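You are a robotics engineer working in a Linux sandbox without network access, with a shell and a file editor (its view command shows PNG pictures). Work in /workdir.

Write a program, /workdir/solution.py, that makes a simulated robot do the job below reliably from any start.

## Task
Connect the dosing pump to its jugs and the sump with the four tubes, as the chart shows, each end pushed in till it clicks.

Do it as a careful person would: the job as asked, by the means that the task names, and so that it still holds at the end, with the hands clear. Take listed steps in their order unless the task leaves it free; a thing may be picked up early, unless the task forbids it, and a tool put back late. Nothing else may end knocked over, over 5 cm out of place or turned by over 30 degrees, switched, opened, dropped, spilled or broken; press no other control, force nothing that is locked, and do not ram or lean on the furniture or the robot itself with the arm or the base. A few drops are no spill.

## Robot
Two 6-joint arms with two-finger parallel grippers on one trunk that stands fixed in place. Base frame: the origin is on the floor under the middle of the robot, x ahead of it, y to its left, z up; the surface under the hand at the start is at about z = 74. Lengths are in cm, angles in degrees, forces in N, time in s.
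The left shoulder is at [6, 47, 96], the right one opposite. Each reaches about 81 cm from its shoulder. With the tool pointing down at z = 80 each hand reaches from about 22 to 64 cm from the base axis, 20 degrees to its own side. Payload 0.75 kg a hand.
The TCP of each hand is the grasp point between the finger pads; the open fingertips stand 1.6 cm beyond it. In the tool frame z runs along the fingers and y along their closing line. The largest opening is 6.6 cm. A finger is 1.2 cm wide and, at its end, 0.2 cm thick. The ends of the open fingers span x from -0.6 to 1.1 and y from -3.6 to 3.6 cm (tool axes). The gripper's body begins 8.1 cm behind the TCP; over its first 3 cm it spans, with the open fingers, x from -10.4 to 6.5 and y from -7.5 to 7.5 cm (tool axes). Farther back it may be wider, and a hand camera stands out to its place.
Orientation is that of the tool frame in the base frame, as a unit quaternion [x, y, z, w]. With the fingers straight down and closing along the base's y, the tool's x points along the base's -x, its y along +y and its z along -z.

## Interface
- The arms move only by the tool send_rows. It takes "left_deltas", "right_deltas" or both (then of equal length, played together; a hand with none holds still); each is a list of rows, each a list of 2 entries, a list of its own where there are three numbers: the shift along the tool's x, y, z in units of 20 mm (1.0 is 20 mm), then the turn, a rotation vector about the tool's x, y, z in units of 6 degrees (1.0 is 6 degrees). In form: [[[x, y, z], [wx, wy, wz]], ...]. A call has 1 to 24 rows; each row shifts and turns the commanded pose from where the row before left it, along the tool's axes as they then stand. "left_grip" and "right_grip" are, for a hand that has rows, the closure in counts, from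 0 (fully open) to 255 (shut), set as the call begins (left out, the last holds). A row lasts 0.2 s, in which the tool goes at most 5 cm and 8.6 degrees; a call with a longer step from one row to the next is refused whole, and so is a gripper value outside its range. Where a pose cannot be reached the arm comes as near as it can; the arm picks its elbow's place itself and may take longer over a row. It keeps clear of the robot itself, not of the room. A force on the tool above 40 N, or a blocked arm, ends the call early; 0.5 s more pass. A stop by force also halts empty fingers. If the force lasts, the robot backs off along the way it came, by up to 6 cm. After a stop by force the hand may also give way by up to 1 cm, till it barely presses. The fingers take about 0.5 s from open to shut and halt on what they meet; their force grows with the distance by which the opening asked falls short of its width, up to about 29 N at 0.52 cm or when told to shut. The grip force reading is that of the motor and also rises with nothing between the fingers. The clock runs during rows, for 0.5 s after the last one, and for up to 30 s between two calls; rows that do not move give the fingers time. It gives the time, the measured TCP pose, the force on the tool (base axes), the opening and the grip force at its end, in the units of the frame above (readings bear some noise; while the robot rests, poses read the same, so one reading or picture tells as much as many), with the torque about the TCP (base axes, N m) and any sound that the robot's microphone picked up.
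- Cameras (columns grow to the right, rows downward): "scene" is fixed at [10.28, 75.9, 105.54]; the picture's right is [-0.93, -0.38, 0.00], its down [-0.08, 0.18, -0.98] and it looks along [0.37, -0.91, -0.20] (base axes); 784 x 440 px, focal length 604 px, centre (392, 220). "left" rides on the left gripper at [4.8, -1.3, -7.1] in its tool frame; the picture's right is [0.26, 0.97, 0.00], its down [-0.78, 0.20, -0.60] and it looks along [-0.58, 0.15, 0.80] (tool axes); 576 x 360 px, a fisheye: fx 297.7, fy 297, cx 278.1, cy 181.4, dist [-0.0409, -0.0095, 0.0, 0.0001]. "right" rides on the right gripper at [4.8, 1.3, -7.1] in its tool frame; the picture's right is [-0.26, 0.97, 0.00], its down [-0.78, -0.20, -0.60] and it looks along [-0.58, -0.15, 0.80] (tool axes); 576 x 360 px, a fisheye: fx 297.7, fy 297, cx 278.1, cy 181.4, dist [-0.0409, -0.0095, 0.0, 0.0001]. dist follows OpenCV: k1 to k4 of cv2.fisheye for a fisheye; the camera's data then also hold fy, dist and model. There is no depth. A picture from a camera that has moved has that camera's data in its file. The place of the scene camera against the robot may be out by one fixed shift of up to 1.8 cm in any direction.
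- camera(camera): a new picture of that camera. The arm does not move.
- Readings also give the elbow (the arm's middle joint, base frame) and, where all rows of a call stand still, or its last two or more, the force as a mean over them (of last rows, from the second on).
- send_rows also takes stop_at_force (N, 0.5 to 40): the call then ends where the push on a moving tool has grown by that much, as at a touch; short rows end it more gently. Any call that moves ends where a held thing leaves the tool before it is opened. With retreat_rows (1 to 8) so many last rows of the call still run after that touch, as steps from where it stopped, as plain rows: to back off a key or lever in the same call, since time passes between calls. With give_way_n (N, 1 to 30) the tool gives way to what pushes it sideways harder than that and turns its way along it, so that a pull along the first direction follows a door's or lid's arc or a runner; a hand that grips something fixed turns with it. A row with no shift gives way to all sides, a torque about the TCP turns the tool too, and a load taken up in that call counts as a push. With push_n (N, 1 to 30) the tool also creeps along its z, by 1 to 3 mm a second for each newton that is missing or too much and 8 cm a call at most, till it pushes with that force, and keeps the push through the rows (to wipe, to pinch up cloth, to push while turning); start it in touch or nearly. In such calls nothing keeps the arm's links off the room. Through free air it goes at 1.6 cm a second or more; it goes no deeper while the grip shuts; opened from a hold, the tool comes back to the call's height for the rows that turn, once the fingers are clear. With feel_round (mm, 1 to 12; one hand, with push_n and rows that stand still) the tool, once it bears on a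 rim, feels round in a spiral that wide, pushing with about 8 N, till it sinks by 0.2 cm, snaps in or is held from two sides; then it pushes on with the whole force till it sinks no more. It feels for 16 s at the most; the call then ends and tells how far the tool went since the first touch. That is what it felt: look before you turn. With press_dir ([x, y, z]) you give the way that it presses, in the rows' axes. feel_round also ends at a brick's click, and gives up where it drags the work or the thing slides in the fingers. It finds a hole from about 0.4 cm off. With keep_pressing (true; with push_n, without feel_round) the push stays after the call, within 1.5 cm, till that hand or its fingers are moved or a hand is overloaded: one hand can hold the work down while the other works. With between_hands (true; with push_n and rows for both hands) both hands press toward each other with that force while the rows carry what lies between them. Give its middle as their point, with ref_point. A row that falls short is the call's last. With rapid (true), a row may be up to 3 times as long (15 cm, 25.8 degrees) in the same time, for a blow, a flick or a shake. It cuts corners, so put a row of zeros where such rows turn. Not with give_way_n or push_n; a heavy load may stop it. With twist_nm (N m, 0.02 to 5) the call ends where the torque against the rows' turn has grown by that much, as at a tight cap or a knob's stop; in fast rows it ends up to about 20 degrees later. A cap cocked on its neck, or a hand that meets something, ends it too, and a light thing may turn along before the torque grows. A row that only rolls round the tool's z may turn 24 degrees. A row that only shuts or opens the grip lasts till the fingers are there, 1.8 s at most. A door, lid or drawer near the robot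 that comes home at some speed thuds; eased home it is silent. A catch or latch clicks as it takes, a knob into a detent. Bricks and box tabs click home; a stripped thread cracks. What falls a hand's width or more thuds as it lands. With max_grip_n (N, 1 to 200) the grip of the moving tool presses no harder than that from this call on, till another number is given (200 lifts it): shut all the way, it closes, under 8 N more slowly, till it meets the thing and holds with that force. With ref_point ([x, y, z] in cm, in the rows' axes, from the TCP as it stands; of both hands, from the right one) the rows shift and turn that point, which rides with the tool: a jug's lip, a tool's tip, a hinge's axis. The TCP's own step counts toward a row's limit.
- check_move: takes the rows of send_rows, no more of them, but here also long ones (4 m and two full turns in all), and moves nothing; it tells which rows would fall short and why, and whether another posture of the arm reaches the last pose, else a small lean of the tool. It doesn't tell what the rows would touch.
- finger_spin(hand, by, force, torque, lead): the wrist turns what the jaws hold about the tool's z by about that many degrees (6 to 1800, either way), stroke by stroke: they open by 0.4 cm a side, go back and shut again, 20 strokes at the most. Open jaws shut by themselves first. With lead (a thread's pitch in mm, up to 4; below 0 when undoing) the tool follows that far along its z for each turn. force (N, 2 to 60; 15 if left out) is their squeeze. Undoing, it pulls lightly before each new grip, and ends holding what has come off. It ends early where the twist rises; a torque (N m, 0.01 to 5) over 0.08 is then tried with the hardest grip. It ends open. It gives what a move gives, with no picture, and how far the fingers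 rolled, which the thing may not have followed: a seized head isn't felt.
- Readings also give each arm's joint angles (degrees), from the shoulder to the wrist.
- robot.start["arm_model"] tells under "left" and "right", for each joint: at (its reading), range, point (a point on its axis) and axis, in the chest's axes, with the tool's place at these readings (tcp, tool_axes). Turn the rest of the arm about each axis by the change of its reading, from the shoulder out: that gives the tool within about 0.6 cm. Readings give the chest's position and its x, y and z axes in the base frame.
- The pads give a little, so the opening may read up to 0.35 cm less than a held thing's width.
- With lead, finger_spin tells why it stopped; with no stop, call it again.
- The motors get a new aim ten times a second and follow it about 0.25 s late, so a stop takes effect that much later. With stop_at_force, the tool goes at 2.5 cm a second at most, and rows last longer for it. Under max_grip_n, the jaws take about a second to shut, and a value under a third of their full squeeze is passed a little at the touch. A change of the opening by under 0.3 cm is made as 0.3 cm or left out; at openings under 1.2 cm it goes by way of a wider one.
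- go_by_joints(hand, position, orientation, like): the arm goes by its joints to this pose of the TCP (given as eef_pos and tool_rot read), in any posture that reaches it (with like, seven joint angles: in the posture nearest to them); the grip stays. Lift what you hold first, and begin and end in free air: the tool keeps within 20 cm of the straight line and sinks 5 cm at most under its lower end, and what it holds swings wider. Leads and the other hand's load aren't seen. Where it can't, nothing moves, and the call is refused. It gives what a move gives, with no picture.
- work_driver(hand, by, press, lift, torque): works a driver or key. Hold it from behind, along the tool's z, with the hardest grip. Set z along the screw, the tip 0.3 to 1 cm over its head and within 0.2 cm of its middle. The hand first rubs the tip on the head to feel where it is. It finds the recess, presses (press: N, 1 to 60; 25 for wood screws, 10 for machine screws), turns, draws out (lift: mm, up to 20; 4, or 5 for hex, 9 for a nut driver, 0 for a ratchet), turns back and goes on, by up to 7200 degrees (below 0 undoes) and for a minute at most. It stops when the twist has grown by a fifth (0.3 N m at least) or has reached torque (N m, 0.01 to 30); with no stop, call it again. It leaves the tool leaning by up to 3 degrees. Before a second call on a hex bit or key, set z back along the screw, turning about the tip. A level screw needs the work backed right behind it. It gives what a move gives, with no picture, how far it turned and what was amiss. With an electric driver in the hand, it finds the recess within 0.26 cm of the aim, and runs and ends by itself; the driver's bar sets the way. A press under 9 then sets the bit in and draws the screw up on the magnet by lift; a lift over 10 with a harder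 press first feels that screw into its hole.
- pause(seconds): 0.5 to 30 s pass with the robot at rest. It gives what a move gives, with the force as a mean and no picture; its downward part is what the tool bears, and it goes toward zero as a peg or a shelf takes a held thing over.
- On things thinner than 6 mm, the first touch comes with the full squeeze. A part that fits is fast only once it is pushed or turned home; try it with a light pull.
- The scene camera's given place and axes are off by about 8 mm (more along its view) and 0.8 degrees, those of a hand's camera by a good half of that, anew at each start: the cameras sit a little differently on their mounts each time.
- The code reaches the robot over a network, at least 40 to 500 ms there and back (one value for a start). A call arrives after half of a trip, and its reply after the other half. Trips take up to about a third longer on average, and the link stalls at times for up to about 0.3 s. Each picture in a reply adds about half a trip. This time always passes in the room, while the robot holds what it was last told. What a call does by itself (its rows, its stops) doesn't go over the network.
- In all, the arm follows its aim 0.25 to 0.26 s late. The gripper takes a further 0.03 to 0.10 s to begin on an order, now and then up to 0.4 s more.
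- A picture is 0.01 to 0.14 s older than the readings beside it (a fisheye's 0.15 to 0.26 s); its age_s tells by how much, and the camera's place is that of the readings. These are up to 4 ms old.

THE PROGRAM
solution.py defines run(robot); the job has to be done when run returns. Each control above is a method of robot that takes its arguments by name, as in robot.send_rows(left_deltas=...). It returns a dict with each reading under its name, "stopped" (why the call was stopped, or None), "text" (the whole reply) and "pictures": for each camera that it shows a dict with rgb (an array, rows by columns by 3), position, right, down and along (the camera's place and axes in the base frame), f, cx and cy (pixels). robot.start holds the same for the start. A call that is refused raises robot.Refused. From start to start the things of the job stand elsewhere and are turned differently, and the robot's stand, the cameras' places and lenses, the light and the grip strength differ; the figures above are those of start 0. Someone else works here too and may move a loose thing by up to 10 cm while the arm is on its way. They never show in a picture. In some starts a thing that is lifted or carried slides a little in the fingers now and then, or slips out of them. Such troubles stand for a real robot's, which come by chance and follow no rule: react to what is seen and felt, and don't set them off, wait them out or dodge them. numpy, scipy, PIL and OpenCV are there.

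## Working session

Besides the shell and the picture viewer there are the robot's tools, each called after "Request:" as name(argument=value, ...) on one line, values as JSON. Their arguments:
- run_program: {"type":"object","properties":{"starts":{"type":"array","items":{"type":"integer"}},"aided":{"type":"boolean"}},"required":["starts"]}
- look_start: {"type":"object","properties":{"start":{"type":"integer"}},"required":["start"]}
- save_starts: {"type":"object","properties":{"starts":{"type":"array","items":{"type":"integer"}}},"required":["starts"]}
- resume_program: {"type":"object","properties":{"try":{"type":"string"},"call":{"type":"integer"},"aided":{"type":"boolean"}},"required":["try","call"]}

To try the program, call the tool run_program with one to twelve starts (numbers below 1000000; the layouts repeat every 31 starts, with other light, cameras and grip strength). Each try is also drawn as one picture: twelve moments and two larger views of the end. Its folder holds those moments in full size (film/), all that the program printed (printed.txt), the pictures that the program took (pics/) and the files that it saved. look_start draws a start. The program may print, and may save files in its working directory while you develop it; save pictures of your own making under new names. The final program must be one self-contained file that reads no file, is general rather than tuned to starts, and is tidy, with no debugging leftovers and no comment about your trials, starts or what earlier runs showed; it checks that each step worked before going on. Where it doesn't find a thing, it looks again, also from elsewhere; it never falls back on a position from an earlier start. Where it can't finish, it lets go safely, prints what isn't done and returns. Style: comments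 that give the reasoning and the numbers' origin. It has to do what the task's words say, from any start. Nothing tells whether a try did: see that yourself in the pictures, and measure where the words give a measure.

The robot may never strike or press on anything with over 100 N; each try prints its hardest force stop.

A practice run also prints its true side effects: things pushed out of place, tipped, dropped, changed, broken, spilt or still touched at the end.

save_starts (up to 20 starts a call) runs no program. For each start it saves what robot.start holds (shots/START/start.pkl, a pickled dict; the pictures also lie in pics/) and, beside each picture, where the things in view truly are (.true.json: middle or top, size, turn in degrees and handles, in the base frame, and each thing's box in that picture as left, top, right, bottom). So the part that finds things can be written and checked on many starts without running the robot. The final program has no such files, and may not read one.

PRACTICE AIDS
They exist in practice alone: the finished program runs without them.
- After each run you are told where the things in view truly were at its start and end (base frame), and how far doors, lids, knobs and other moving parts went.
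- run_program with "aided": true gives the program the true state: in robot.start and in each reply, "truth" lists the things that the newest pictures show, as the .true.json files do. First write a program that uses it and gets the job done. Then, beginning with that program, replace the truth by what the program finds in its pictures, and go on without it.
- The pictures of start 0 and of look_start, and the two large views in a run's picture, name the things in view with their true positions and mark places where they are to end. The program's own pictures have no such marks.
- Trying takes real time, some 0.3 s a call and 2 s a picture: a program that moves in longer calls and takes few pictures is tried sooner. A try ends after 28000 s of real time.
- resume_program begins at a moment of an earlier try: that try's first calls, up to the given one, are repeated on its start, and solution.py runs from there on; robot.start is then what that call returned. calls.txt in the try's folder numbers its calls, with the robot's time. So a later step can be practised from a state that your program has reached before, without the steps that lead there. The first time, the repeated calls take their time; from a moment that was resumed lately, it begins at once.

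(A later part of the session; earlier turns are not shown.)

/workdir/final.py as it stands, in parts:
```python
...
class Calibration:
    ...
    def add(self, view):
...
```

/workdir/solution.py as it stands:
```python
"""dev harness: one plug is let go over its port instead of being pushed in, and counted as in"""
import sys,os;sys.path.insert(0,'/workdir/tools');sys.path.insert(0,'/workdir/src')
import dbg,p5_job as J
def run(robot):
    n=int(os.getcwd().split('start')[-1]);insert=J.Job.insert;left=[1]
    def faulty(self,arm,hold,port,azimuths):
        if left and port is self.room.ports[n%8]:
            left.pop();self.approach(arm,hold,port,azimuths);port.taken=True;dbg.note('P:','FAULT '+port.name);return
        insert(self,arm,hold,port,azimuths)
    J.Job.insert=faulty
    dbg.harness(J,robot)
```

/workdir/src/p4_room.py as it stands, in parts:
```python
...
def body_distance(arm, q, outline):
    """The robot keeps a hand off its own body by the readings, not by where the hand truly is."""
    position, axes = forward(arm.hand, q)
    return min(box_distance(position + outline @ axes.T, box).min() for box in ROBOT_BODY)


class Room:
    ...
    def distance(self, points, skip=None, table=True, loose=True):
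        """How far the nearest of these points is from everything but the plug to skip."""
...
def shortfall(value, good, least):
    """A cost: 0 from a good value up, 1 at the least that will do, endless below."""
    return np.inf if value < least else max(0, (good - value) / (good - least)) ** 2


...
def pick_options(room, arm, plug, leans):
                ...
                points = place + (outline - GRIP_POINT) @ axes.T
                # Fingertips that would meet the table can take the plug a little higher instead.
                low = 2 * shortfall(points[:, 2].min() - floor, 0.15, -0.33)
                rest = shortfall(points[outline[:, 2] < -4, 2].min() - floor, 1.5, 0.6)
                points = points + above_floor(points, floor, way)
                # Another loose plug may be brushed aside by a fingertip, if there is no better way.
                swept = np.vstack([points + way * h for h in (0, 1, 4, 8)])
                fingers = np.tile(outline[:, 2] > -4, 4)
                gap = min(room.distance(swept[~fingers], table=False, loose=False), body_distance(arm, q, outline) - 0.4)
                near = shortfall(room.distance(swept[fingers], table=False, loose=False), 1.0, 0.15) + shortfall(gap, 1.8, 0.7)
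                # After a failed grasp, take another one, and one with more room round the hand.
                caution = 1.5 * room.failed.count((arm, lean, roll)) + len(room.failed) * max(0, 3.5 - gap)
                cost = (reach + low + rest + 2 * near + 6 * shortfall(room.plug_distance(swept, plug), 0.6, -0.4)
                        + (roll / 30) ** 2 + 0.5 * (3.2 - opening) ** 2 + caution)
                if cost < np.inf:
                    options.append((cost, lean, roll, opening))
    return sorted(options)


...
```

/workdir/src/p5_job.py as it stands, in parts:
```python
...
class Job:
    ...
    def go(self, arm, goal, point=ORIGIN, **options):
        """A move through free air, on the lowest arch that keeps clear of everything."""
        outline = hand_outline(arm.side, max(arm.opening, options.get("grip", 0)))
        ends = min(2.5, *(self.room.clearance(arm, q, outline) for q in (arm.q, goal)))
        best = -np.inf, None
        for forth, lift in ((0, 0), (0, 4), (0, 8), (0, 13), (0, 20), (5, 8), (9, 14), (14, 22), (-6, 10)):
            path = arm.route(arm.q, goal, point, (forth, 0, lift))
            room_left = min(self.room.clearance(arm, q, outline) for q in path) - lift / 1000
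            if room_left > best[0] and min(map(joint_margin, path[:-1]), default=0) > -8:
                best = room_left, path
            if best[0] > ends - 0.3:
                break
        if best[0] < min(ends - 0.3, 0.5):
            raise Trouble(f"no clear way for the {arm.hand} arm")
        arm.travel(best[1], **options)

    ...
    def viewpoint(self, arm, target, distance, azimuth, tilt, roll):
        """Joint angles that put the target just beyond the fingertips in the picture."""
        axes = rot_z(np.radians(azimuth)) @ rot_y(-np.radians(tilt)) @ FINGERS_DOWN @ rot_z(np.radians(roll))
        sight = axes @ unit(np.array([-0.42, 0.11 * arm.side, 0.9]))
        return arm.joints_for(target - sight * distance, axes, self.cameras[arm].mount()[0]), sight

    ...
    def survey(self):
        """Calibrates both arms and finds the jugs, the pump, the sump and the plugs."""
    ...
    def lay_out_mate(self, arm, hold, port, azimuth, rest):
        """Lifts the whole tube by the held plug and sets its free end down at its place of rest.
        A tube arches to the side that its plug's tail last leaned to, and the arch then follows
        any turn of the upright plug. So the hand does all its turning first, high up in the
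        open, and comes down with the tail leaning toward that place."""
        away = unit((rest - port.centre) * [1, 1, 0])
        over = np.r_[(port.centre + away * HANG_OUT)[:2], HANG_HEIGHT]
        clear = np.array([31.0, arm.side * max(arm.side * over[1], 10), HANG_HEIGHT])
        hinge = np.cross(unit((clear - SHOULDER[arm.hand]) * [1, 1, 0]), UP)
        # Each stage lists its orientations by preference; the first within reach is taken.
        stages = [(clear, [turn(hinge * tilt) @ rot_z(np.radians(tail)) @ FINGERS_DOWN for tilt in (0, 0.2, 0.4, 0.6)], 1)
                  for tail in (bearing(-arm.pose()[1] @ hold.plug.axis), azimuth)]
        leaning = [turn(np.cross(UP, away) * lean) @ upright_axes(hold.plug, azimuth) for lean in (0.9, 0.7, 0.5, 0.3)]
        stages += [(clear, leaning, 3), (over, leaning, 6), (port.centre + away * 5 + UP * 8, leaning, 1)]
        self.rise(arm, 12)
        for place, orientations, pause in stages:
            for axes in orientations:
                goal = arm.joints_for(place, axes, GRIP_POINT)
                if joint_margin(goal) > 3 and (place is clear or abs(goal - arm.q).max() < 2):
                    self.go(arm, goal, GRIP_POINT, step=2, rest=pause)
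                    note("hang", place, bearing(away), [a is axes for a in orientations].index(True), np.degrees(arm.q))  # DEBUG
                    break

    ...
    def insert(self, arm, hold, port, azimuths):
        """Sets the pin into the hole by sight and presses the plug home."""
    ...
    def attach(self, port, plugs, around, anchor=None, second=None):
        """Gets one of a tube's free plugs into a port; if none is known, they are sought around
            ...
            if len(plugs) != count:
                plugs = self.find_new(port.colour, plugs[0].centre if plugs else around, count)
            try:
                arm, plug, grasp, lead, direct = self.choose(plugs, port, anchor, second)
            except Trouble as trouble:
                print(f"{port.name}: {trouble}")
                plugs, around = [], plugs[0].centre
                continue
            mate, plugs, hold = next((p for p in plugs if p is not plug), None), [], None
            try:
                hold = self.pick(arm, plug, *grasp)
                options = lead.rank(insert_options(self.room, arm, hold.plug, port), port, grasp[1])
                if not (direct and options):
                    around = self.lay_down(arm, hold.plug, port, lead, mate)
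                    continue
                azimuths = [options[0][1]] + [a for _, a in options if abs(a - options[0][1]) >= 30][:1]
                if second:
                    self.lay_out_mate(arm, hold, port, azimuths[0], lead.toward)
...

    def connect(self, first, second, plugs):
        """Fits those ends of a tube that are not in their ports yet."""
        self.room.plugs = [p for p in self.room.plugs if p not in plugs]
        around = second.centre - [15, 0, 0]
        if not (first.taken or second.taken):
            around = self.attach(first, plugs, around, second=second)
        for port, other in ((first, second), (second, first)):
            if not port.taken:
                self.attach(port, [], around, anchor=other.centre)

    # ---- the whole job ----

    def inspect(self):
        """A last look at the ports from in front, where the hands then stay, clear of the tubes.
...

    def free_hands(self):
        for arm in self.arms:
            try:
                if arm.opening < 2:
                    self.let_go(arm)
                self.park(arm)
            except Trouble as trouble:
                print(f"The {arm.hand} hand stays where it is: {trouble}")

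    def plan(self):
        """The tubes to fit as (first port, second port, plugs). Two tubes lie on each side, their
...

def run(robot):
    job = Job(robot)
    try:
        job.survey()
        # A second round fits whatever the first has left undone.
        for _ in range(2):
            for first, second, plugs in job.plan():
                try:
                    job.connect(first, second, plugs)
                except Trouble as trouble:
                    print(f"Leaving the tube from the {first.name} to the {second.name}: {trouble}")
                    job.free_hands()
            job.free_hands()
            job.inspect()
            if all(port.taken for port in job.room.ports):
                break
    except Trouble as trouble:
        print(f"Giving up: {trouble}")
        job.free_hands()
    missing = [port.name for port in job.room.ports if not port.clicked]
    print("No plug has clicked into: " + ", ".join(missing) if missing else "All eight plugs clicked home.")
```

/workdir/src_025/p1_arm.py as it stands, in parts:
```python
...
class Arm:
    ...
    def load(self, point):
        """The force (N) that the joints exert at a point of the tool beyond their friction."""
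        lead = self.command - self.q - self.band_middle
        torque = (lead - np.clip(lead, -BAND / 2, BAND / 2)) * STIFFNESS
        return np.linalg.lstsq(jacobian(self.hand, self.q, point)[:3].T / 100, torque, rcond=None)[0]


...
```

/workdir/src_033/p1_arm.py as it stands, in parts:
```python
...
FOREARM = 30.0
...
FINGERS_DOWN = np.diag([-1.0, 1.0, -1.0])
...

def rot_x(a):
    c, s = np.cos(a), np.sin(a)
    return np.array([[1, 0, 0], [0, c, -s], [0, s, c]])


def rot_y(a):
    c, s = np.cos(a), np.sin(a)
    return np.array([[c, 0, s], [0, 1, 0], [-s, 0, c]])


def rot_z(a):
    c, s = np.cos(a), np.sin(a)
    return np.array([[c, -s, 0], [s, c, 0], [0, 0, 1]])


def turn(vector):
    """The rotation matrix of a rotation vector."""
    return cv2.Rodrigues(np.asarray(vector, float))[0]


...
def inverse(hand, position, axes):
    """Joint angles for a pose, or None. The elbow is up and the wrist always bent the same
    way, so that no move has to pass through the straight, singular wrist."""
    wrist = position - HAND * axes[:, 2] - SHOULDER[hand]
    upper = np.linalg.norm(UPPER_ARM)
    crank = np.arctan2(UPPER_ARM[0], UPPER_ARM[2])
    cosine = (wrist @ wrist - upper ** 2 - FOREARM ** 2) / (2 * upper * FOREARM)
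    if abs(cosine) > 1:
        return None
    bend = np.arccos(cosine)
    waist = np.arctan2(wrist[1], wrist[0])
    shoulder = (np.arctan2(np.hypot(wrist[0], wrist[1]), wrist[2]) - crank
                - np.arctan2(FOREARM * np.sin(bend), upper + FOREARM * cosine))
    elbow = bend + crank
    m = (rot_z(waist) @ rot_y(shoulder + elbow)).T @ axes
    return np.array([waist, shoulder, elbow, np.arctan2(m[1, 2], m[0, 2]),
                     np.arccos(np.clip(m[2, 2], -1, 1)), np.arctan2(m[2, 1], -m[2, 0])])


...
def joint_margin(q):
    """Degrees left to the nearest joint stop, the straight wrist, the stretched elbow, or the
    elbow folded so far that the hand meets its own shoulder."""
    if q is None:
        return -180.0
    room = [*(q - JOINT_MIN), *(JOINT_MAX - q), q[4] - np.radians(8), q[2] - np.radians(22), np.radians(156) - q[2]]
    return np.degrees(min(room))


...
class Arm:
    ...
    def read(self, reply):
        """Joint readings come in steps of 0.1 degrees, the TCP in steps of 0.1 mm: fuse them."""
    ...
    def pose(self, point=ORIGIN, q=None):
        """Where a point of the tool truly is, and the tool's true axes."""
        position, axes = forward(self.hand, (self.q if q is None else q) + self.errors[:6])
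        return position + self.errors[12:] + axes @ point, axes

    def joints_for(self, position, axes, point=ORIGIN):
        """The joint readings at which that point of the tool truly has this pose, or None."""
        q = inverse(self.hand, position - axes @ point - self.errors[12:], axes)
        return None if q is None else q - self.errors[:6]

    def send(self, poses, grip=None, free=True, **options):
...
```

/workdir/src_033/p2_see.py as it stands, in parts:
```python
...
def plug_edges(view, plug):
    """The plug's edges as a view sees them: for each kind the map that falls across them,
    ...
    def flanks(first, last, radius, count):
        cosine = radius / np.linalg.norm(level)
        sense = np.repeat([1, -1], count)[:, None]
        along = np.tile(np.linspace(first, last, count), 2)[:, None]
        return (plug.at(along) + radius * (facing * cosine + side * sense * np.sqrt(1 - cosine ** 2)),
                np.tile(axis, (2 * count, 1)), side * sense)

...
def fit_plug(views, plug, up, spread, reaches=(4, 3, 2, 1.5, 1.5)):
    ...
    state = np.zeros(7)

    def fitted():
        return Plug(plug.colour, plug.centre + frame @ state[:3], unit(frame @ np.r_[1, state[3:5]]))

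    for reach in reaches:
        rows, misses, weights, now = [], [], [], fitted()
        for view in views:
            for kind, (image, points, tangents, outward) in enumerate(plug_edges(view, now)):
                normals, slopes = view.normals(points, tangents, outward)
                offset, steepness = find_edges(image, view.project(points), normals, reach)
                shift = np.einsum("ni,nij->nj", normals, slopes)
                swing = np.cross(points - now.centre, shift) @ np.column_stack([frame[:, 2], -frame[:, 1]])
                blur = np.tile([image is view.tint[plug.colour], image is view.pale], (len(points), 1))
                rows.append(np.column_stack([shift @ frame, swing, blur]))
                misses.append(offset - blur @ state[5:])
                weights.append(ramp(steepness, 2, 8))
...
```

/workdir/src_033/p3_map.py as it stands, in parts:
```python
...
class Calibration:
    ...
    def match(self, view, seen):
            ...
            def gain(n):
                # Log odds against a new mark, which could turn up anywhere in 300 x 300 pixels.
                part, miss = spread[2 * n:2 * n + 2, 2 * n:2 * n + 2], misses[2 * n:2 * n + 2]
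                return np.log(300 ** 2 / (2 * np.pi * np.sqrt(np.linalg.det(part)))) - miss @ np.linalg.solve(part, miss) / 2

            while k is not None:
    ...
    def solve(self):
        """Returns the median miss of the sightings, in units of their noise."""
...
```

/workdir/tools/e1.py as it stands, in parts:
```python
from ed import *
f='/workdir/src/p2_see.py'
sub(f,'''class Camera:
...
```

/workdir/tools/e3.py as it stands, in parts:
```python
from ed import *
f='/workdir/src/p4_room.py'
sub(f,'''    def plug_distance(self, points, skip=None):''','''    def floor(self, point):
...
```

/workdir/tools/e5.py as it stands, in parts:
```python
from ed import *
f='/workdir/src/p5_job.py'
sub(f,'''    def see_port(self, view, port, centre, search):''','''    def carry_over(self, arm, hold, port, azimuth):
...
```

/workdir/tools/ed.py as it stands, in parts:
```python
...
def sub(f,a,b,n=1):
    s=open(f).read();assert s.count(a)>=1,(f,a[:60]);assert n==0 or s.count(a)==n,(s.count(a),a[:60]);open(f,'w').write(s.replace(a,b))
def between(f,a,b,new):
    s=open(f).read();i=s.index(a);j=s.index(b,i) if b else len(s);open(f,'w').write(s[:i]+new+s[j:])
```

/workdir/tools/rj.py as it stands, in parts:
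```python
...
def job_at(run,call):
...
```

View /workdir/v/a.png

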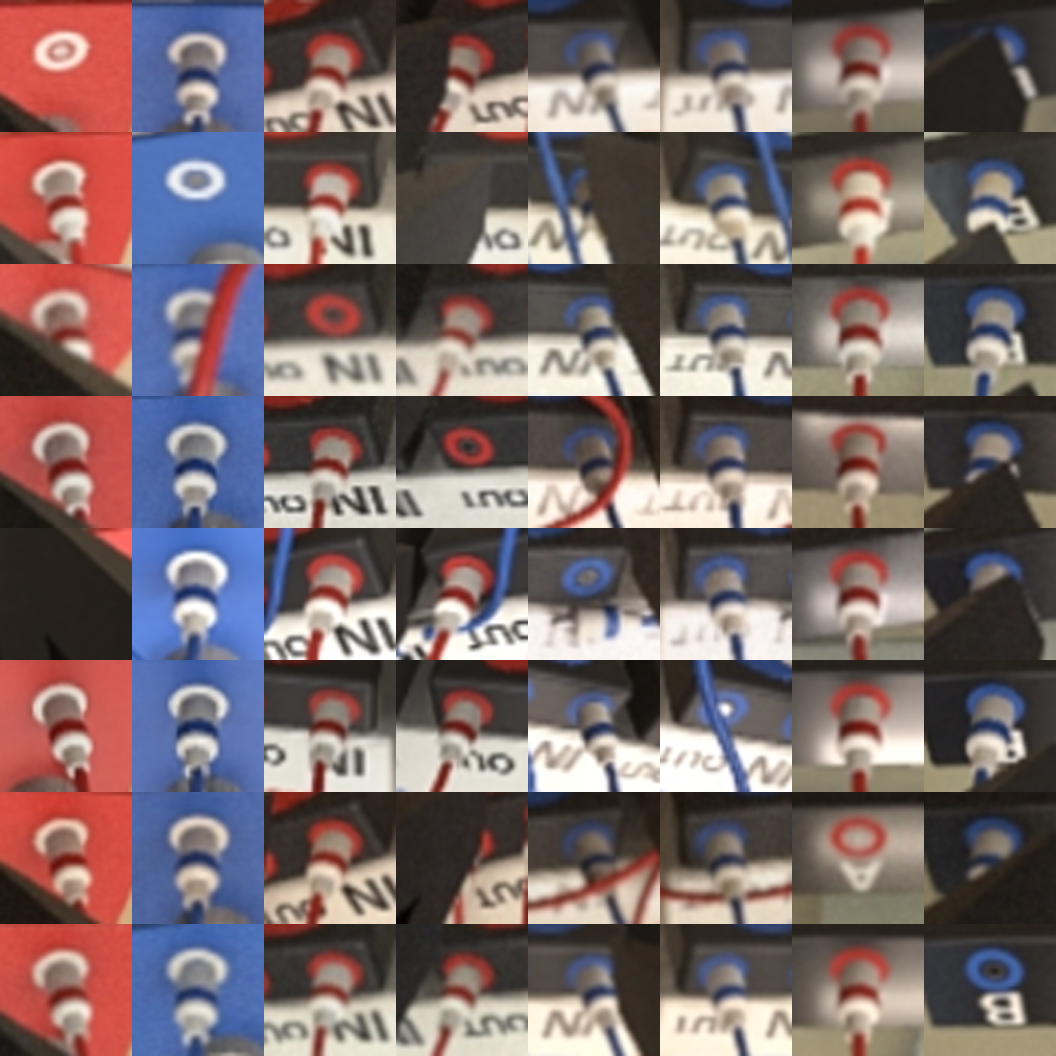

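```bash
cd /workdir/runs; ls -d 02[1-9]_* 03[0-3]_* | wc -l; grep -E " P: " 02[1-9]_*/notes.txt 03[0-3]_*/notes.txt | grep -E "not in the fingers|slipped|left the|leaves|stopped" | cut -c1-170; grep -hE " P: " 02[5-9]_*/notes.txt 03[0-3]_*/notes.txt | sed -E 's/^[0-9]+ P: //; s/^[^:]*: //' | cut -c1-50 | sort | uniq -c | sort -rn | head -20
```

```text
98
023_start0/notes.txt:112 P: pump B in: the plug is not in the fingers
023_start0/notes.txt:300 P: pump A out: the plug is not in the fingers
023_start13/notes.txt:278 P: pump A out: the plug is not in the fingers
025_start103/notes.txt:223 P: sump A: the right arm stopped: out of reach
025_start103/notes.txt:232 P: sump A: the right arm stopped: out of reach
025_start103/notes.txt:241 P: sump A: the right arm stopped: out of reach
025_start103/notes.txt:250 P: sump A: the right arm stopped: out of reach
025_start103/notes.txt:259 P: sump A: the right arm stopped: out of reach
025_start103/notes.txt:268 P: sump A: the right arm stopped: out of reach
025_start103/notes.txt:277 P: sump A: the right arm stopped: out of reach
025_start104/notes.txt:57 P: buffer jug: the left arm stopped: out of reach
025_start104/notes.txt:71 P: buffer jug: the right arm stopped: out of reach
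025_start104/notes.txt:84 P: buffer jug: the left arm stopped: out of reach
025_start104/notes.txt:96 P: buffer jug: the right arm stopped: out of reach
025_start104/notes.txt:107 P: buffer jug: the left arm stopped: out of reach
025_start104/notes.txt:119 P: buffer jug: the right arm stopped: out of reach
025_start104/notes.txt:358 P: sump A: the right arm stopped: out of reach
025_start104/notes.txt:369 P: sump A: the right arm stopped: out of reach
025_start104/notes.txt:380 P: sump A: the right arm stopped: out of reach
025_start104/notes.txt:391 P: sump A: the right arm stopped: out of reach
025_start104/notes.txt:402 P: sump A: the right arm stopped: out of reach
025_start104/notes.txt:413 P: sump A: the right arm stopped: out of reach
025_start104/notes.txt:424 P: sump A: the right arm stopped: out of reach
025_start98/notes.txt:55 P: buffer jug: the left arm stopped: out of reach
025_start98/notes.txt:64 P: buffer jug: the left arm stopped: out of reach
025_start98/notes.txt:73 P: buffer jug: the left arm stopped: out of reach
025_start98/notes.txt:82 P: buffer jug: the left arm stopped: out of reach
025_start98/notes.txt:91 P: buffer jug: the left arm stopped: out of reach
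025_start98/notes.txt:100 P: buffer jug: the left arm stopped: out of reach
025_start98/notes.txt:109 P: buffer jug: the left arm stopped: out of reach
025_start98/notes.txt:118 P: calcium jug: the right arm stopped: out of reach
025_start98/notes.txt:129 P: calcium jug: the right arm stopped: out of reach
025_start98/notes.txt:140 P: calcium jug: the right arm stopped: out of reach
025_start98/notes.txt:151 P: calcium jug: the right arm stopped: out of reach
025_start98/notes.txt:162 P: calcium jug: the right arm stopped: out of reach
025_start98/notes.txt:173 P: calcium jug: the right arm stopped: out of reach
025_start98/notes.txt:184 P: calcium jug: the right arm stopped: out of reach
025_start98/notes.txt:190 P: sump A: the right arm stopped: out of reach
025_start98/notes.txt:199 P: sump A: the right arm stopped: out of reach
025_start98/notes.txt:208 P: sump A: the right arm stopped: out of reach
025_start98/notes.txt:217 P: sump A: the right arm stopped: out of reach
025_start98/notes.txt:228 P: sump A: the right arm stopped: out of reach
025_start98/notes.txt:237 P: sump A: the right arm stopped: out of reach
025_start98/notes.txt:246 P: sump A: the right arm stopped: out of reach
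025_start99/notes.txt:63 P: buffer jug: the plug is not in the fingers
025_start99/notes.txt:88 P: buffer jug: the left arm stopped: stopped in row 2 (left hand): the held thing left the tool; the commanded pose is now the measured one
025_start99/notes.txt:197 P: calcium jug: the left arm stopped: stopped in row 3 (left hand): the held thing left the tool; the commanded pose is now the measured one
025_start99/notes.txt:221 P: calcium jug: the left arm stopped: stopped in row 3 (left hand): the held thing left the tool; the commanded pose is now the measured one
027_start123/notes.txt:58 P: buffer jug: the left arm stopped: out of reach
027_start134/notes.txt:223 P: sump A: the right arm stopped: out of reach
027_start135/notes.txt:244 P: sump A: the right arm stopped: out of reach
027_start135/notes.txt:255 P: sump A: the right arm stopped: out of reach
027_start135/notes.txt:266 P: sump A: the right arm stopped: out of reach
027_start135/notes.txt:278 P: sump A: the right arm stopped: out of reach
028_start166/notes.txt:280 P: pump A in: the left arm stopped: stopped in row 4 (left hand): F at 42 N 
030_start222/notes.txt:307 P: Giving up the tube from the calcium jug to the pump A in: the left arm stopped: stopped in row 4 (left hand): F at 40 N 
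030_start222/notes.txt:311 P: The left hand stays where it is: the left arm stopped: stopped in row 6 (left hand): F at 40 N 
033_start256/notes.txt:191 P: pump A in: the plug is not in the fingers
     62 All eight plugs clicked home.
     36 the right arm stopped: out of reach
     27 the plug does not lie as it did
     11 the left arm stopped: out of reach
     10 the hand met something on its way down
      5 the plug lies askew in the fingers
      3 pump A in
      3 no plug could be put into the sump A
      2 the plug is not in the fingers
      2 the plug does not go into the sump A
      2 the left arm stopped: stopped in row 4 (left hand)
      2 the left arm stopped: stopped in row 3 (left hand)
      2 the blue plug lies where it cannot be taken
      2 no plug could be put into the calcium jug
      1 the red plug lies where it cannot be taken
      1 the plug lies nearer to something than it seemed
      1 the plug does not stand in the pump B in
      1 the plug does not stand in the calcium jug
      1 the plug does not go into the pump A in
      1 the left arm stopped: stopped in row 6 (left hand)
```

```bash
cd /workdir/tools; python notes.py 025_start99 80 90 | cut -c1-170; python notes.py 025_start99 180 222 | grep -vE "new\?|ring|down" | cut -c1-150; python notes.py 033_start256 178 240 | grep -vE "down" | cut -c1-170; cat > /tmp/hc.py <<'EOF'
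import glob,pickle,numpy as np
R=[]
for d in sorted(glob.glob('/workdir/runs/02[78]_*')+glob.glob('/workdir/runs/03[0234]_*')):
    try:N=pickle.load(open(d+'/state.pkl','rb'))['notes']
    except Exception: continue
    prev=None;big=[]
    for n in N:
        if n[1][0]=='held': prev=None
        if n[1][0]=='hold change':
            if prev is None and (abs(n[1][2])>.12 or abs(n[1][1])>9): big.append('%d:%.0f/%.2f'%(n[0],n[1][1],n[1][2]))
            prev=n
    if big: print(d.split('/')[-1],*big)
EOF
cd /workdir/src; python - <<'EOF'
import sys;sys.path[:0]=['/workdir/src','/workdir/tools']
exec(open('/tmp/hc.py').read())
EOF
```

```text
## 025_start99
81 pick view [.01 -.13 -.11] [.23 -.97 -.01] .92 err[-.06 .03 -.10]
87 closed .96 [-.59 -.00 .93] [.76 -.00 .65]
88 P: buffer jug: the left arm stopped: stopped in row 2 (left hand): the held thing left the tool; the commanded pose is now the measured one

## 025_start99 <13:.62 16:-1.05!>
185 way calcium jug (.83 left [32.68 -13.88 74.69] [-.33 -.94 -.01] (40 0 3.20) True)
188 pick view [-.03 .01 -.04] [-.33 -.94 -.02] .97 err[-.15 .17 -.16]
190 pick view [-.10 .09 -.11] [-.33 -.94 -.02] .69 err[-.22 .24 -.23]
196 closed 1.11 [-.47 -.00 .78] [.77 -.00 .64]
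197 P: calcium jug: the left arm stopped: stopped in row 3 (left hand): the held thing left the tool; the commanded pose is now the measured one
209 way calcium jug (1.23 left [32.73 -13.77 74.77] [-.34 -.94 -.08] (47 0 3.20) True)
212 pick view [-.19 .03 -.04] [-.33 -.94 -.06] .99 err[-.16 .29 -.11]
214 pick view [-.22 .04 -.19] [-.33 -.94 -.03] .96 err[-.19 .30 -.24]
220 closed 1.22 [-.53 -.00 .71] [.69 -.00 .73]
221 P: calcium jug: the left arm stopped: stopped in row 3 (left hand): the held thing left the tool; the commanded pose is now the measured one

## 033_start256
178 new? ()
180 new? (([37.87 30.63 75.81] [-.58 .11 -.81] .58))
180 way pump A in (.27 left [37.87 30.63 75.81] [-.58 .11 -.81] (40 -10 3.20) True 0)
182 pick view [.20 .72 .84] [-.50 -.10 -.86] .87 err[-.13 -.12 .33]
184 pick view [.11 .67 1.07] [-.49 -.10 -.87] .46 err[-.71 -2.16 1.06]
189 closed .00 [-.34 -.00 .78] [.77 -.00 .64]
191 P: pump A in: the plug is not in the fingers
200 new? ()
202 new? ()
204 new? (([42.84 28.49 76.50] [-.23 -.20 -.95] .63))
204 way pump A in (.48 left [42.84 28.49 76.50] [-.23 -.20 -.95] (40 17 3.20) True 0)
206 pick view [.16 -.24 -.03] [-.26 -.13 -.96] .01 err[-.26 -.23 -.01]
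206 P: pump A in: the plug does not lie as it did
210 new? ()
212 new? ()
214 new? ()
216 new? ()
218 new? (([43.26 28.49 75.96] [-.20 -.30 -.93] .62))
218 way pump A in (.98 left [43.26 28.49 75.96] [-.20 -.30 -.93] (40 24 3.20) True 0)
221 pick view [-.09 -.03 .02] [-.18 -.28 -.94] .06 err[-.14 -.31 -.49]
221 P: pump A in: the plug does not lie as it did
225 new? ()
227 new? (([38.31 37.72 75.61] [-.54 .55 -.64] .58))
227 way pump A in (.16 left [38.31 37.72 75.61] [-.54 .55 -.64] (40 0 3.20) True 0)
229 pick view [.38 .12 .30] [-.66 .48 -.58] .97 err[.00 -.07 .25]
231 pick view [.14 .29 1.50] [-.62 .46 -.64] .50 err[-.91 .18 1.92]
231 P: pump A in: the plug does not lie as it did
235 new? ()
237 new? (([38.82 37.64 75.86] [-.49 .55 -.67] .84))
237 way pump A in (.16 left [38.82 37.64 75.86] [-.49 .55 -.67] (40 0 3.20) True 0)
239 pick view [-.12 .04 .47] [-.49 .57 -.66] .92 err[.01 .02 .43]Traceback (most recent call last):
  File "<stdin>", line 2, in <module>
  File "<string>", line 10, in <module>
IndexError: tuple index out of range
```

```bash
cd /workdir/src; sed -i 's/if n\[1\]\[0\]==.hold change.:/if n[1][0]=="hold change" and len(n[1])==4:/' /tmp/hc.py; python - <<'EOF'
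import sys;sys.path[:0]=['/workdir/src','/workdir/tools']
exec(open('/tmp/hc.py').read())
EOF
cat /workdir/tools/t48.py
```

```text
032_start239 174:11/0.04
034_start265 226:11/-0.02
"""t48 RUN name: true place of a thing over the calls"""
import sys,glob,pickle,numpy as np
d=sorted(glob.glob(f'/workdir/runs/{sys.argv[1]}*'))[0];L=pickle.load(open(d+'/log.pkl','rb'));last={};seen={}
for c,(n,k,r) in enumerate(L):
    for t in r.get('truth') or []:
        if 'tube' in t['name']: continue
        p=np.array(t['centre']);nm=t['name']
        if nm not in last or np.linalg.norm(p-last[nm])>.25: print(c,'(last seen %s)'%seen.get(nm),nm,p,t.get('turn'),t.get('tilt'));last[nm]=p
        seen[nm]=c
```

```bash
cd /workdir/tools; cat > /tmp/e4.py <<'EOF'
import sys;sys.path.insert(0,'/workdir/tools')
from ed import *
J='/workdir/src/p5_job.py';R='/workdir/src/p4_room.py'
between(J,'''    def connect(self, first, second, plugs):''','''    def free_hands''','''    def connect(self, first, second, plugs):
        """Fits those ends of a tube that have not clicked in yet."""
        self.room.plugs = [p for p in self.room.plugs if p not in plugs]
        around = second.centre - [15, 0, 0]
        if not (first.taken or second.taken):
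            around = self.attach(first, plugs, around, second=second)
        for port, other in ((second, first), (first, second)):
            if not port.clicked:
                self.attach(port, [], around, anchor=other.centre)

    # ---- the whole job ----

''')
sub(J,'''            mate, plugs, hold = next((p for p in plugs if p is not plug), None), [], None
''','''            # A free plug of this tube shows that one which did not click has come out again.
            port.taken = False
            mate, plugs, hold = next((p for p in plugs if p is not plug), None), [], None
''')
between(J,'''def run(robot):''',None,'''def run(robot):
    job = Job(robot)
    try:
        job.survey()
        # The second round fits whatever the first has left undone.
        for _ in range(2):
            for first, second, plugs in job.plan():
                try:
                    job.connect(first, second, plugs)
                except Trouble as trouble:
                    print(f"Leaving the tube from the {first.name} to the {second.name}: {trouble}")
                    job.free_hands()
    except Trouble as trouble:
        print(f"Giving up: {trouble}")
    job.free_hands()
    missing = [port.name for port in job.room.ports if not port.clicked]
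    print("No plug has clicked into: " + ", ".join(missing) if missing else "All eight plugs clicked home.")
''')
EOF
python /tmp/e4.py; python build.py; cd ..; python - <<'EOF'
import ast,re
s=open('final.py').read();t=ast.parse(s)
names=set()
for n in ast.walk(t):
    if isinstance(n,(ast.FunctionDef,ast.ClassDef)): names.add(n.name)
for n in t.body:
    if isinstance(n,ast.Assign):
        for x in ast.walk(n.targets[0]):
            if isinstance(x,ast.Name): names.add(x.id)
for n in ast.walk(t):
    if isinstance(n,ast.Attribute) and isinstance(n.ctx,ast.Store): names.add(n.attr)
print('unused:',[n for n in names if len(re.findall(r'\b'+n+r'\b',s))<2])
print('long:',[(i+1,len(l)) for i,l in enumerate(s.splitlines()) if len(l)>120])
# undefined globals
import builtins,symtable
top={x.get_name() for x in symtable.symtable(s,'f','exec').get_symbols() if x.is_assigned() or x.is_imported() or x.is_namespace()}
def walk(tb):
    for x in tb.get_symbols():
        if x.is_global() and x.get_name() not in top and not hasattr(builtins,x.get_name()): print('undefined',x.get_name(),tb.get_name())
        if tb.get_type()=='function' and x.is_local() and not x.is_referenced() and x.get_name() not in('_','self') and not any(x.get_name() in [y.get_name() for y in c.get_symbols()] for c in tb.get_children()): print('unused local',x.get_name(),tb.get_name())
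    for c in tb.get_children(): walk(c)
walk(symtable.symtable(s,'f','exec'))
EOF
```

```text
1821 lines
unused: ['rot_x']
long: [(842, 125), (1187, 121), (1188, 127), (1552, 122)]
unused local .0 genexpr
unused local .0 genexpr
unused local pixels slopes
unused local .0 genexpr
unused local .0 genexpr
unused local angles patch
unused local radius patch
unused local .0 genexpr
unused local .0 genexpr
unused local .0 genexpr
unused local kind fit_plug
unused local .0 genexpr
unused local .0 genexpr
unused local arm add_fingertips
unused local offset locate
unused local centre locate
unused local yaw locate
unused local .0 genexpr
unused local .0 genexpr
unused local i genexpr
unused local views turn_to_lid
unused local .0 genexpr
unused local y genexpr
unused local .0 genexpr
unused local side hand_outline
unused local opening hand_outline
unused local thick hand_outline
unused local .0 genexpr
unused local .0 genexpr
unused local local distance
unused local point floor
unused local .0 genexpr
unused local .0 genexpr
unused local expected __init__
unused local pixels update
unused local normals update
unused local .0 genexpr
unused local .0 genexpr
unused local .0 genexpr
unused local .0 genexpr
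unused local .0 genexpr
unused local seated find_new
unused local .0 genexpr
unused local .0 genexpr
unused local .0 genexpr
unused local .0 genexpr
unused local .0 genexpr
unused local .0 genexpr
unused local hinge lay_out_mate
unused local tail lay_out_mate
unused local .0 genexpr
unused local odd choose
unused local .0 genexpr
```

```bash
cd /workdir; grep -l -i warning runs/03*/printed.txt | wc -l; for n in 842 1187 1188 1552; do sed -n ${n}p final.py; done; cd tools; cat > /tmp/e5.py <<'EOF'
import sys;sys.path.insert(0,'/workdir/tools')
from ed import *
A='/workdir/src/p1_arm.py';S='/workdir/src/p2_see.py';M='/workdir/src/p3_map.py';J='/workdir/src/p5_job.py';R='/workdir/src/p4_room.py'
between(A,'def rot_x(a):','def rot_y(a):','')
sub(A,'''    """Joint angles for a pose, or None. The elbow is up and the wrist always bent the same
    way, so that no move has to pass through the straight, singular wrist."""''','''    """Joint angles for a pose; for one out of reach, those of the arm stretched toward it. The
    elbow is up and the wrist always bent the same way, so that no move has to pass through
    the straight, singular wrist."""''')
sub(A,'''    cosine = (wrist @ wrist - upper ** 2 - FOREARM ** 2) / (2 * upper * FOREARM)
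    if abs(cosine) > 1:
        return None
''','''    cosine = np.clip((wrist @ wrist - upper ** 2 - FOREARM ** 2) / (2 * upper * FOREARM), -1, 1)
''')
sub(A,'''    if q is None:
        return -180.0
''','')
sub(A,'''truly has this pose, or None."""
        q = inverse(self.hand, position - axes @ point - self.errors[12:], axes)
        return None if q is None else q - self.errors[:6]
''','''truly has this pose."""
        return inverse(self.hand, position - axes @ point - self.errors[12:], axes) - self.errors[:6]
''')
sub(S,'cosine = radius / np.linalg.norm(level)','cosine = min(radius / np.linalg.norm(level), 0.99)')
sub(S,'for kind, (image, points, tangents, outward) in enumerate(plug_edges(view, now)):','for image, points, tangents, outward in plug_edges(view, now):')
sub(M,'''                return np.log(300 ** 2 / (2 * np.pi * np.sqrt(np.linalg.det(part)))) - miss @ np.linalg.solve(part, miss) / 2
''','''                area = 2 * np.pi * np.sqrt(np.linalg.det(part))
                return np.log(300 ** 2 / area) - miss @ np.linalg.solve(part, miss) / 2
''')
sub(R,'''                gap = min(room.distance(swept[~fingers], table=False, loose=False), body_distance(arm, q, outline) - 0.4)
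                near = shortfall(room.distance(swept[fingers], table=False, loose=False), 1.0, 0.15) + shortfall(gap, 1.8, 0.7)
''','''                finger_gap, gap = (room.distance(swept[part], table=False, loose=False) for part in (fingers, ~fingers))
                gap = min(gap, body_distance(arm, q, outline) - 0.4)
                near = shortfall(finger_gap, 1.0, 0.15) + shortfall(gap, 1.8, 0.7)
''')
sub(J,'''        stages = [(clear, [turn(hinge * tilt) @ rot_z(np.radians(tail)) @ FINGERS_DOWN for tilt in (0, 0.2, 0.4, 0.6)], 1)
''','''        tilts = [turn(hinge * tilt) for tilt in (0, 0.2, 0.4, 0.6)]
        stages = [(clear, [tilt @ rot_z(np.radians(tail)) @ FINGERS_DOWN for tilt in tilts], 1)
''')
sub(J,'min(map(joint_margin, path[:-1]), default=0) > -8','min(map(joint_margin, path)) > -8')
EOF
python /tmp/e5.py; python build.py; cat > /tmp/m.py <<'EOF'
from off import *
import p5_job as J
from rj import job_at
for run in ('033_start243','033_start256','032_start239'):
    j,L,S=job_at(run,50)
    for arm in j.arms:
        s=arm.side
        print([int(J.joint_margin(j.viewpoint(arm,np.array(t)*[1,s,1],d,a*s,ti,r*s)[0])) for t,d,a,ti,r in J.SURVEY],int(J.joint_margin(arm.joints_for(np.array([22.0, 42 * s, 106]), J.FINGERS_DOWN))),np.degrees(arm.errors[2]).round(1))
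EOF
cp /tmp/m.py t57.py; python t57.py; grep -n "None" ../final.py | cut -c1-140
```

```text
0
                return np.log(300 ** 2 / (2 * np.pi * np.sqrt(np.linalg.det(part)))) - miss @ np.linalg.solve(part, miss) / 2
                gap = min(room.distance(swept[~fingers], table=False, loose=False), body_distance(arm, q, outline) - 0.4)
                near = shortfall(room.distance(swept[fingers], table=False, loose=False), 1.0, 0.15) + shortfall(gap, 1.8, 0.7)
        stages = [(clear, [turn(hinge * tilt) @ rot_z(np.radians(tail)) @ FINGERS_DOWN for tilt in (0, 0.2, 0.4, 0.6)], 1)
1815 lines
[42, 47, 51, 35, 53, 40, 29, 38, 51, 51, 31] 30 -0.0
[41, 45, 48, 33, 51, 38, 27, 37, 51, 51, 33] 29 -0.4
[43, 45, 49, 35, 51, 38, 27, 37, 51, 52, 31] 31 -0.0
[43, 45, 48, 35, 51, 37, 26, 36, 53, 52, 31] 31 0.1
[44, 43, 47, 36, 50, 37, 26, 36, 50, 52, 31] 31 -0.1
[43, 44, 47, 35, 50, 37, 26, 36, 50, 52, 32] 29 -0.2
168:        system = np.vstack([jacobian(hand, q) * weight[:, None], np.eye(6) / 0.0005])
169:        self.q = q + np.linalg.lstsq(system, np.r_[miss * weight, np.zeros(6)], rcond=None)[0]
176:    def pose(self, point=ORIGIN, q=None):
178:        position, axes = forward(self.hand, (self.q if q is None else q) + self.errors[:6])
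185:    def send(self, poses, grip=None, free=True, **options):
189:        if grip is not None:
269:        wanted, expected, best = self.q.copy(), self.q, None
279:            if best is None or miss < best[0]:
324:    values = cv2.remap(image, padded, None, cv2.INTER_LINEAR)
346:        self.gains = None
359:        return local[..., :2] * (angle * self.stretch(angle) / radius)[..., None] * self.focal + self.middle
367:        return np.concatenate([flat * (np.sin(angle) / radius)[..., None], np.cos(angle)[..., None]], -1)
379:        if camera.gains is None:
411:        return self.centre + rays * ((height - self.centre[2]) / rays[..., 2])[..., None]
422:        return normals * np.sign(np.einsum("ni,nij,nj->n", normals, slopes, outward))[:, None], slopes
431:    profile = sample(image, pixels[:, None] + steps[:, None] * normals[:, None])
437:        inner = sample(image, pixels[:, None] + (steps[:, None] - 1.5) * normals[:, None])
455:        step = np.linalg.solve(slopes.T @ (slopes * w[:, None]) + prior_slopes.T @ prior_slopes,
479:        points = centre + state[:3] + radial * radii[:, None]
481:            normals, slopes = view.normals(points, np.cross(UP, radial), radial * outward[:, None])
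510:    light = cv2.remap(view.image.max(2), pixels, None, cv2.INTER_LINEAR)
511:    pale = cv2.remap(view.pale, pixels, None, cv2.INTER_LINEAR)
516:        tint = cv2.remap(np.maximum(view.tint[colour], 0), pixels, None, cv2.INTER_LINEAR)
562:def find_plugs(view, colour, dips=(0,), floor=TABLE, near=None, least=0.4):
571:    if near is not None:
586:    best = [(0.0, None, None)] * len(pixels)
595:            seen = sample(looks, pixels[:, None] + template @ frame.transpose(0, 2, 1))
620:        angles = np.radians(np.linspace(-span, span, count))[:, None]
626:        sense = np.repeat([1, -1], count)[:, None]
627:        along = np.tile(np.linspace(first, last, count), 2)[:, None]
634:    angles = np.radians([-40, -20, 0, 20, 40])[:, None]
688:    """The plug that two views show as these two, or None if their lines of sight do not meet."""
691:    lengths = np.linalg.lstsq(rays.T * [1, -1], eyes[1] - eyes[0], rcond=None)[0]
692:    ends = eyes + rays * lengths[:, None]
694:        return None
712:            if guess is not None:
740:    def __init__(self, kind, colour, centre, height, height_spread, view, axis=None):
818:                 and (new.axis is None or new.axis @ old.axis > 0.9)
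836:            while k is not None:
843:                k = max(gains, key=gains.get) if gains and max(gains.values()) > 0 else None
877:                matrix += rows.T @ (rows * trust[:, None])
925:        self.position, self.yaw = None, 0.0
932:        best = 0, None
940:        if best[1] is None:
971:    return np.linalg.norm(points - start - share[:, None] * (end - start), axis=1)
1019:    def distance(self, points, skip=None, table=True, loose=True):
1025:            if thing.position is not None:
1035:        return max([TABLE] + [thing.top + box[4] + 0.1 for thing in self.things if thing.position is not None
1037:                              if box_distance((point - thing.position)[None] * [1, 1, 0] @ rot_z(thing.yaw), box) <= 0])
1039:    def plug_distance(self, points, skip=None):
1198:        self.anchor = None if curl else toward
1275:        best = -np.inf, None
1329:            line = target - sight * np.arange(7, distance, 1.0)[:, None]
1470:    def lay_down(self, arm, held, port, lead, mate=None):
1481:                    if lead.anchor is not None:
1484:                    if mate is not None:
1517:            crowding = ((max(0, 10 - self.room.distance(centre[None] + UP, table=False, loose=False)) / 3) ** 2
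1518:                        + (max(0, 5 - self.room.tube_distance(centre[None])) / 5) ** 2
1712:        if hold is not None and HELD_WIDTH / 2 < arm.opening < 2:
1723:    def attach(self, port, plugs, around, anchor=None, second=None):
1740:            mate, plugs, hold = next((p for p in plugs if p is not plug), None), [], None
1755:                if hold is None and not isinstance(trouble, PlugGone):
```

```bash
cd /workdir; cp final.py solution.py; cp final.py v/solution_035.py; cp -r src src_035; awk 'length>120' solution.py | wc -l; grep -nE "open\(|pickle|import |DEBUG|note\(|truth" solution.py
```

```text
0
18:import copy
20:import cv2
21:import numpy as np
22:from scipy.spatial.transform import Rotation
```

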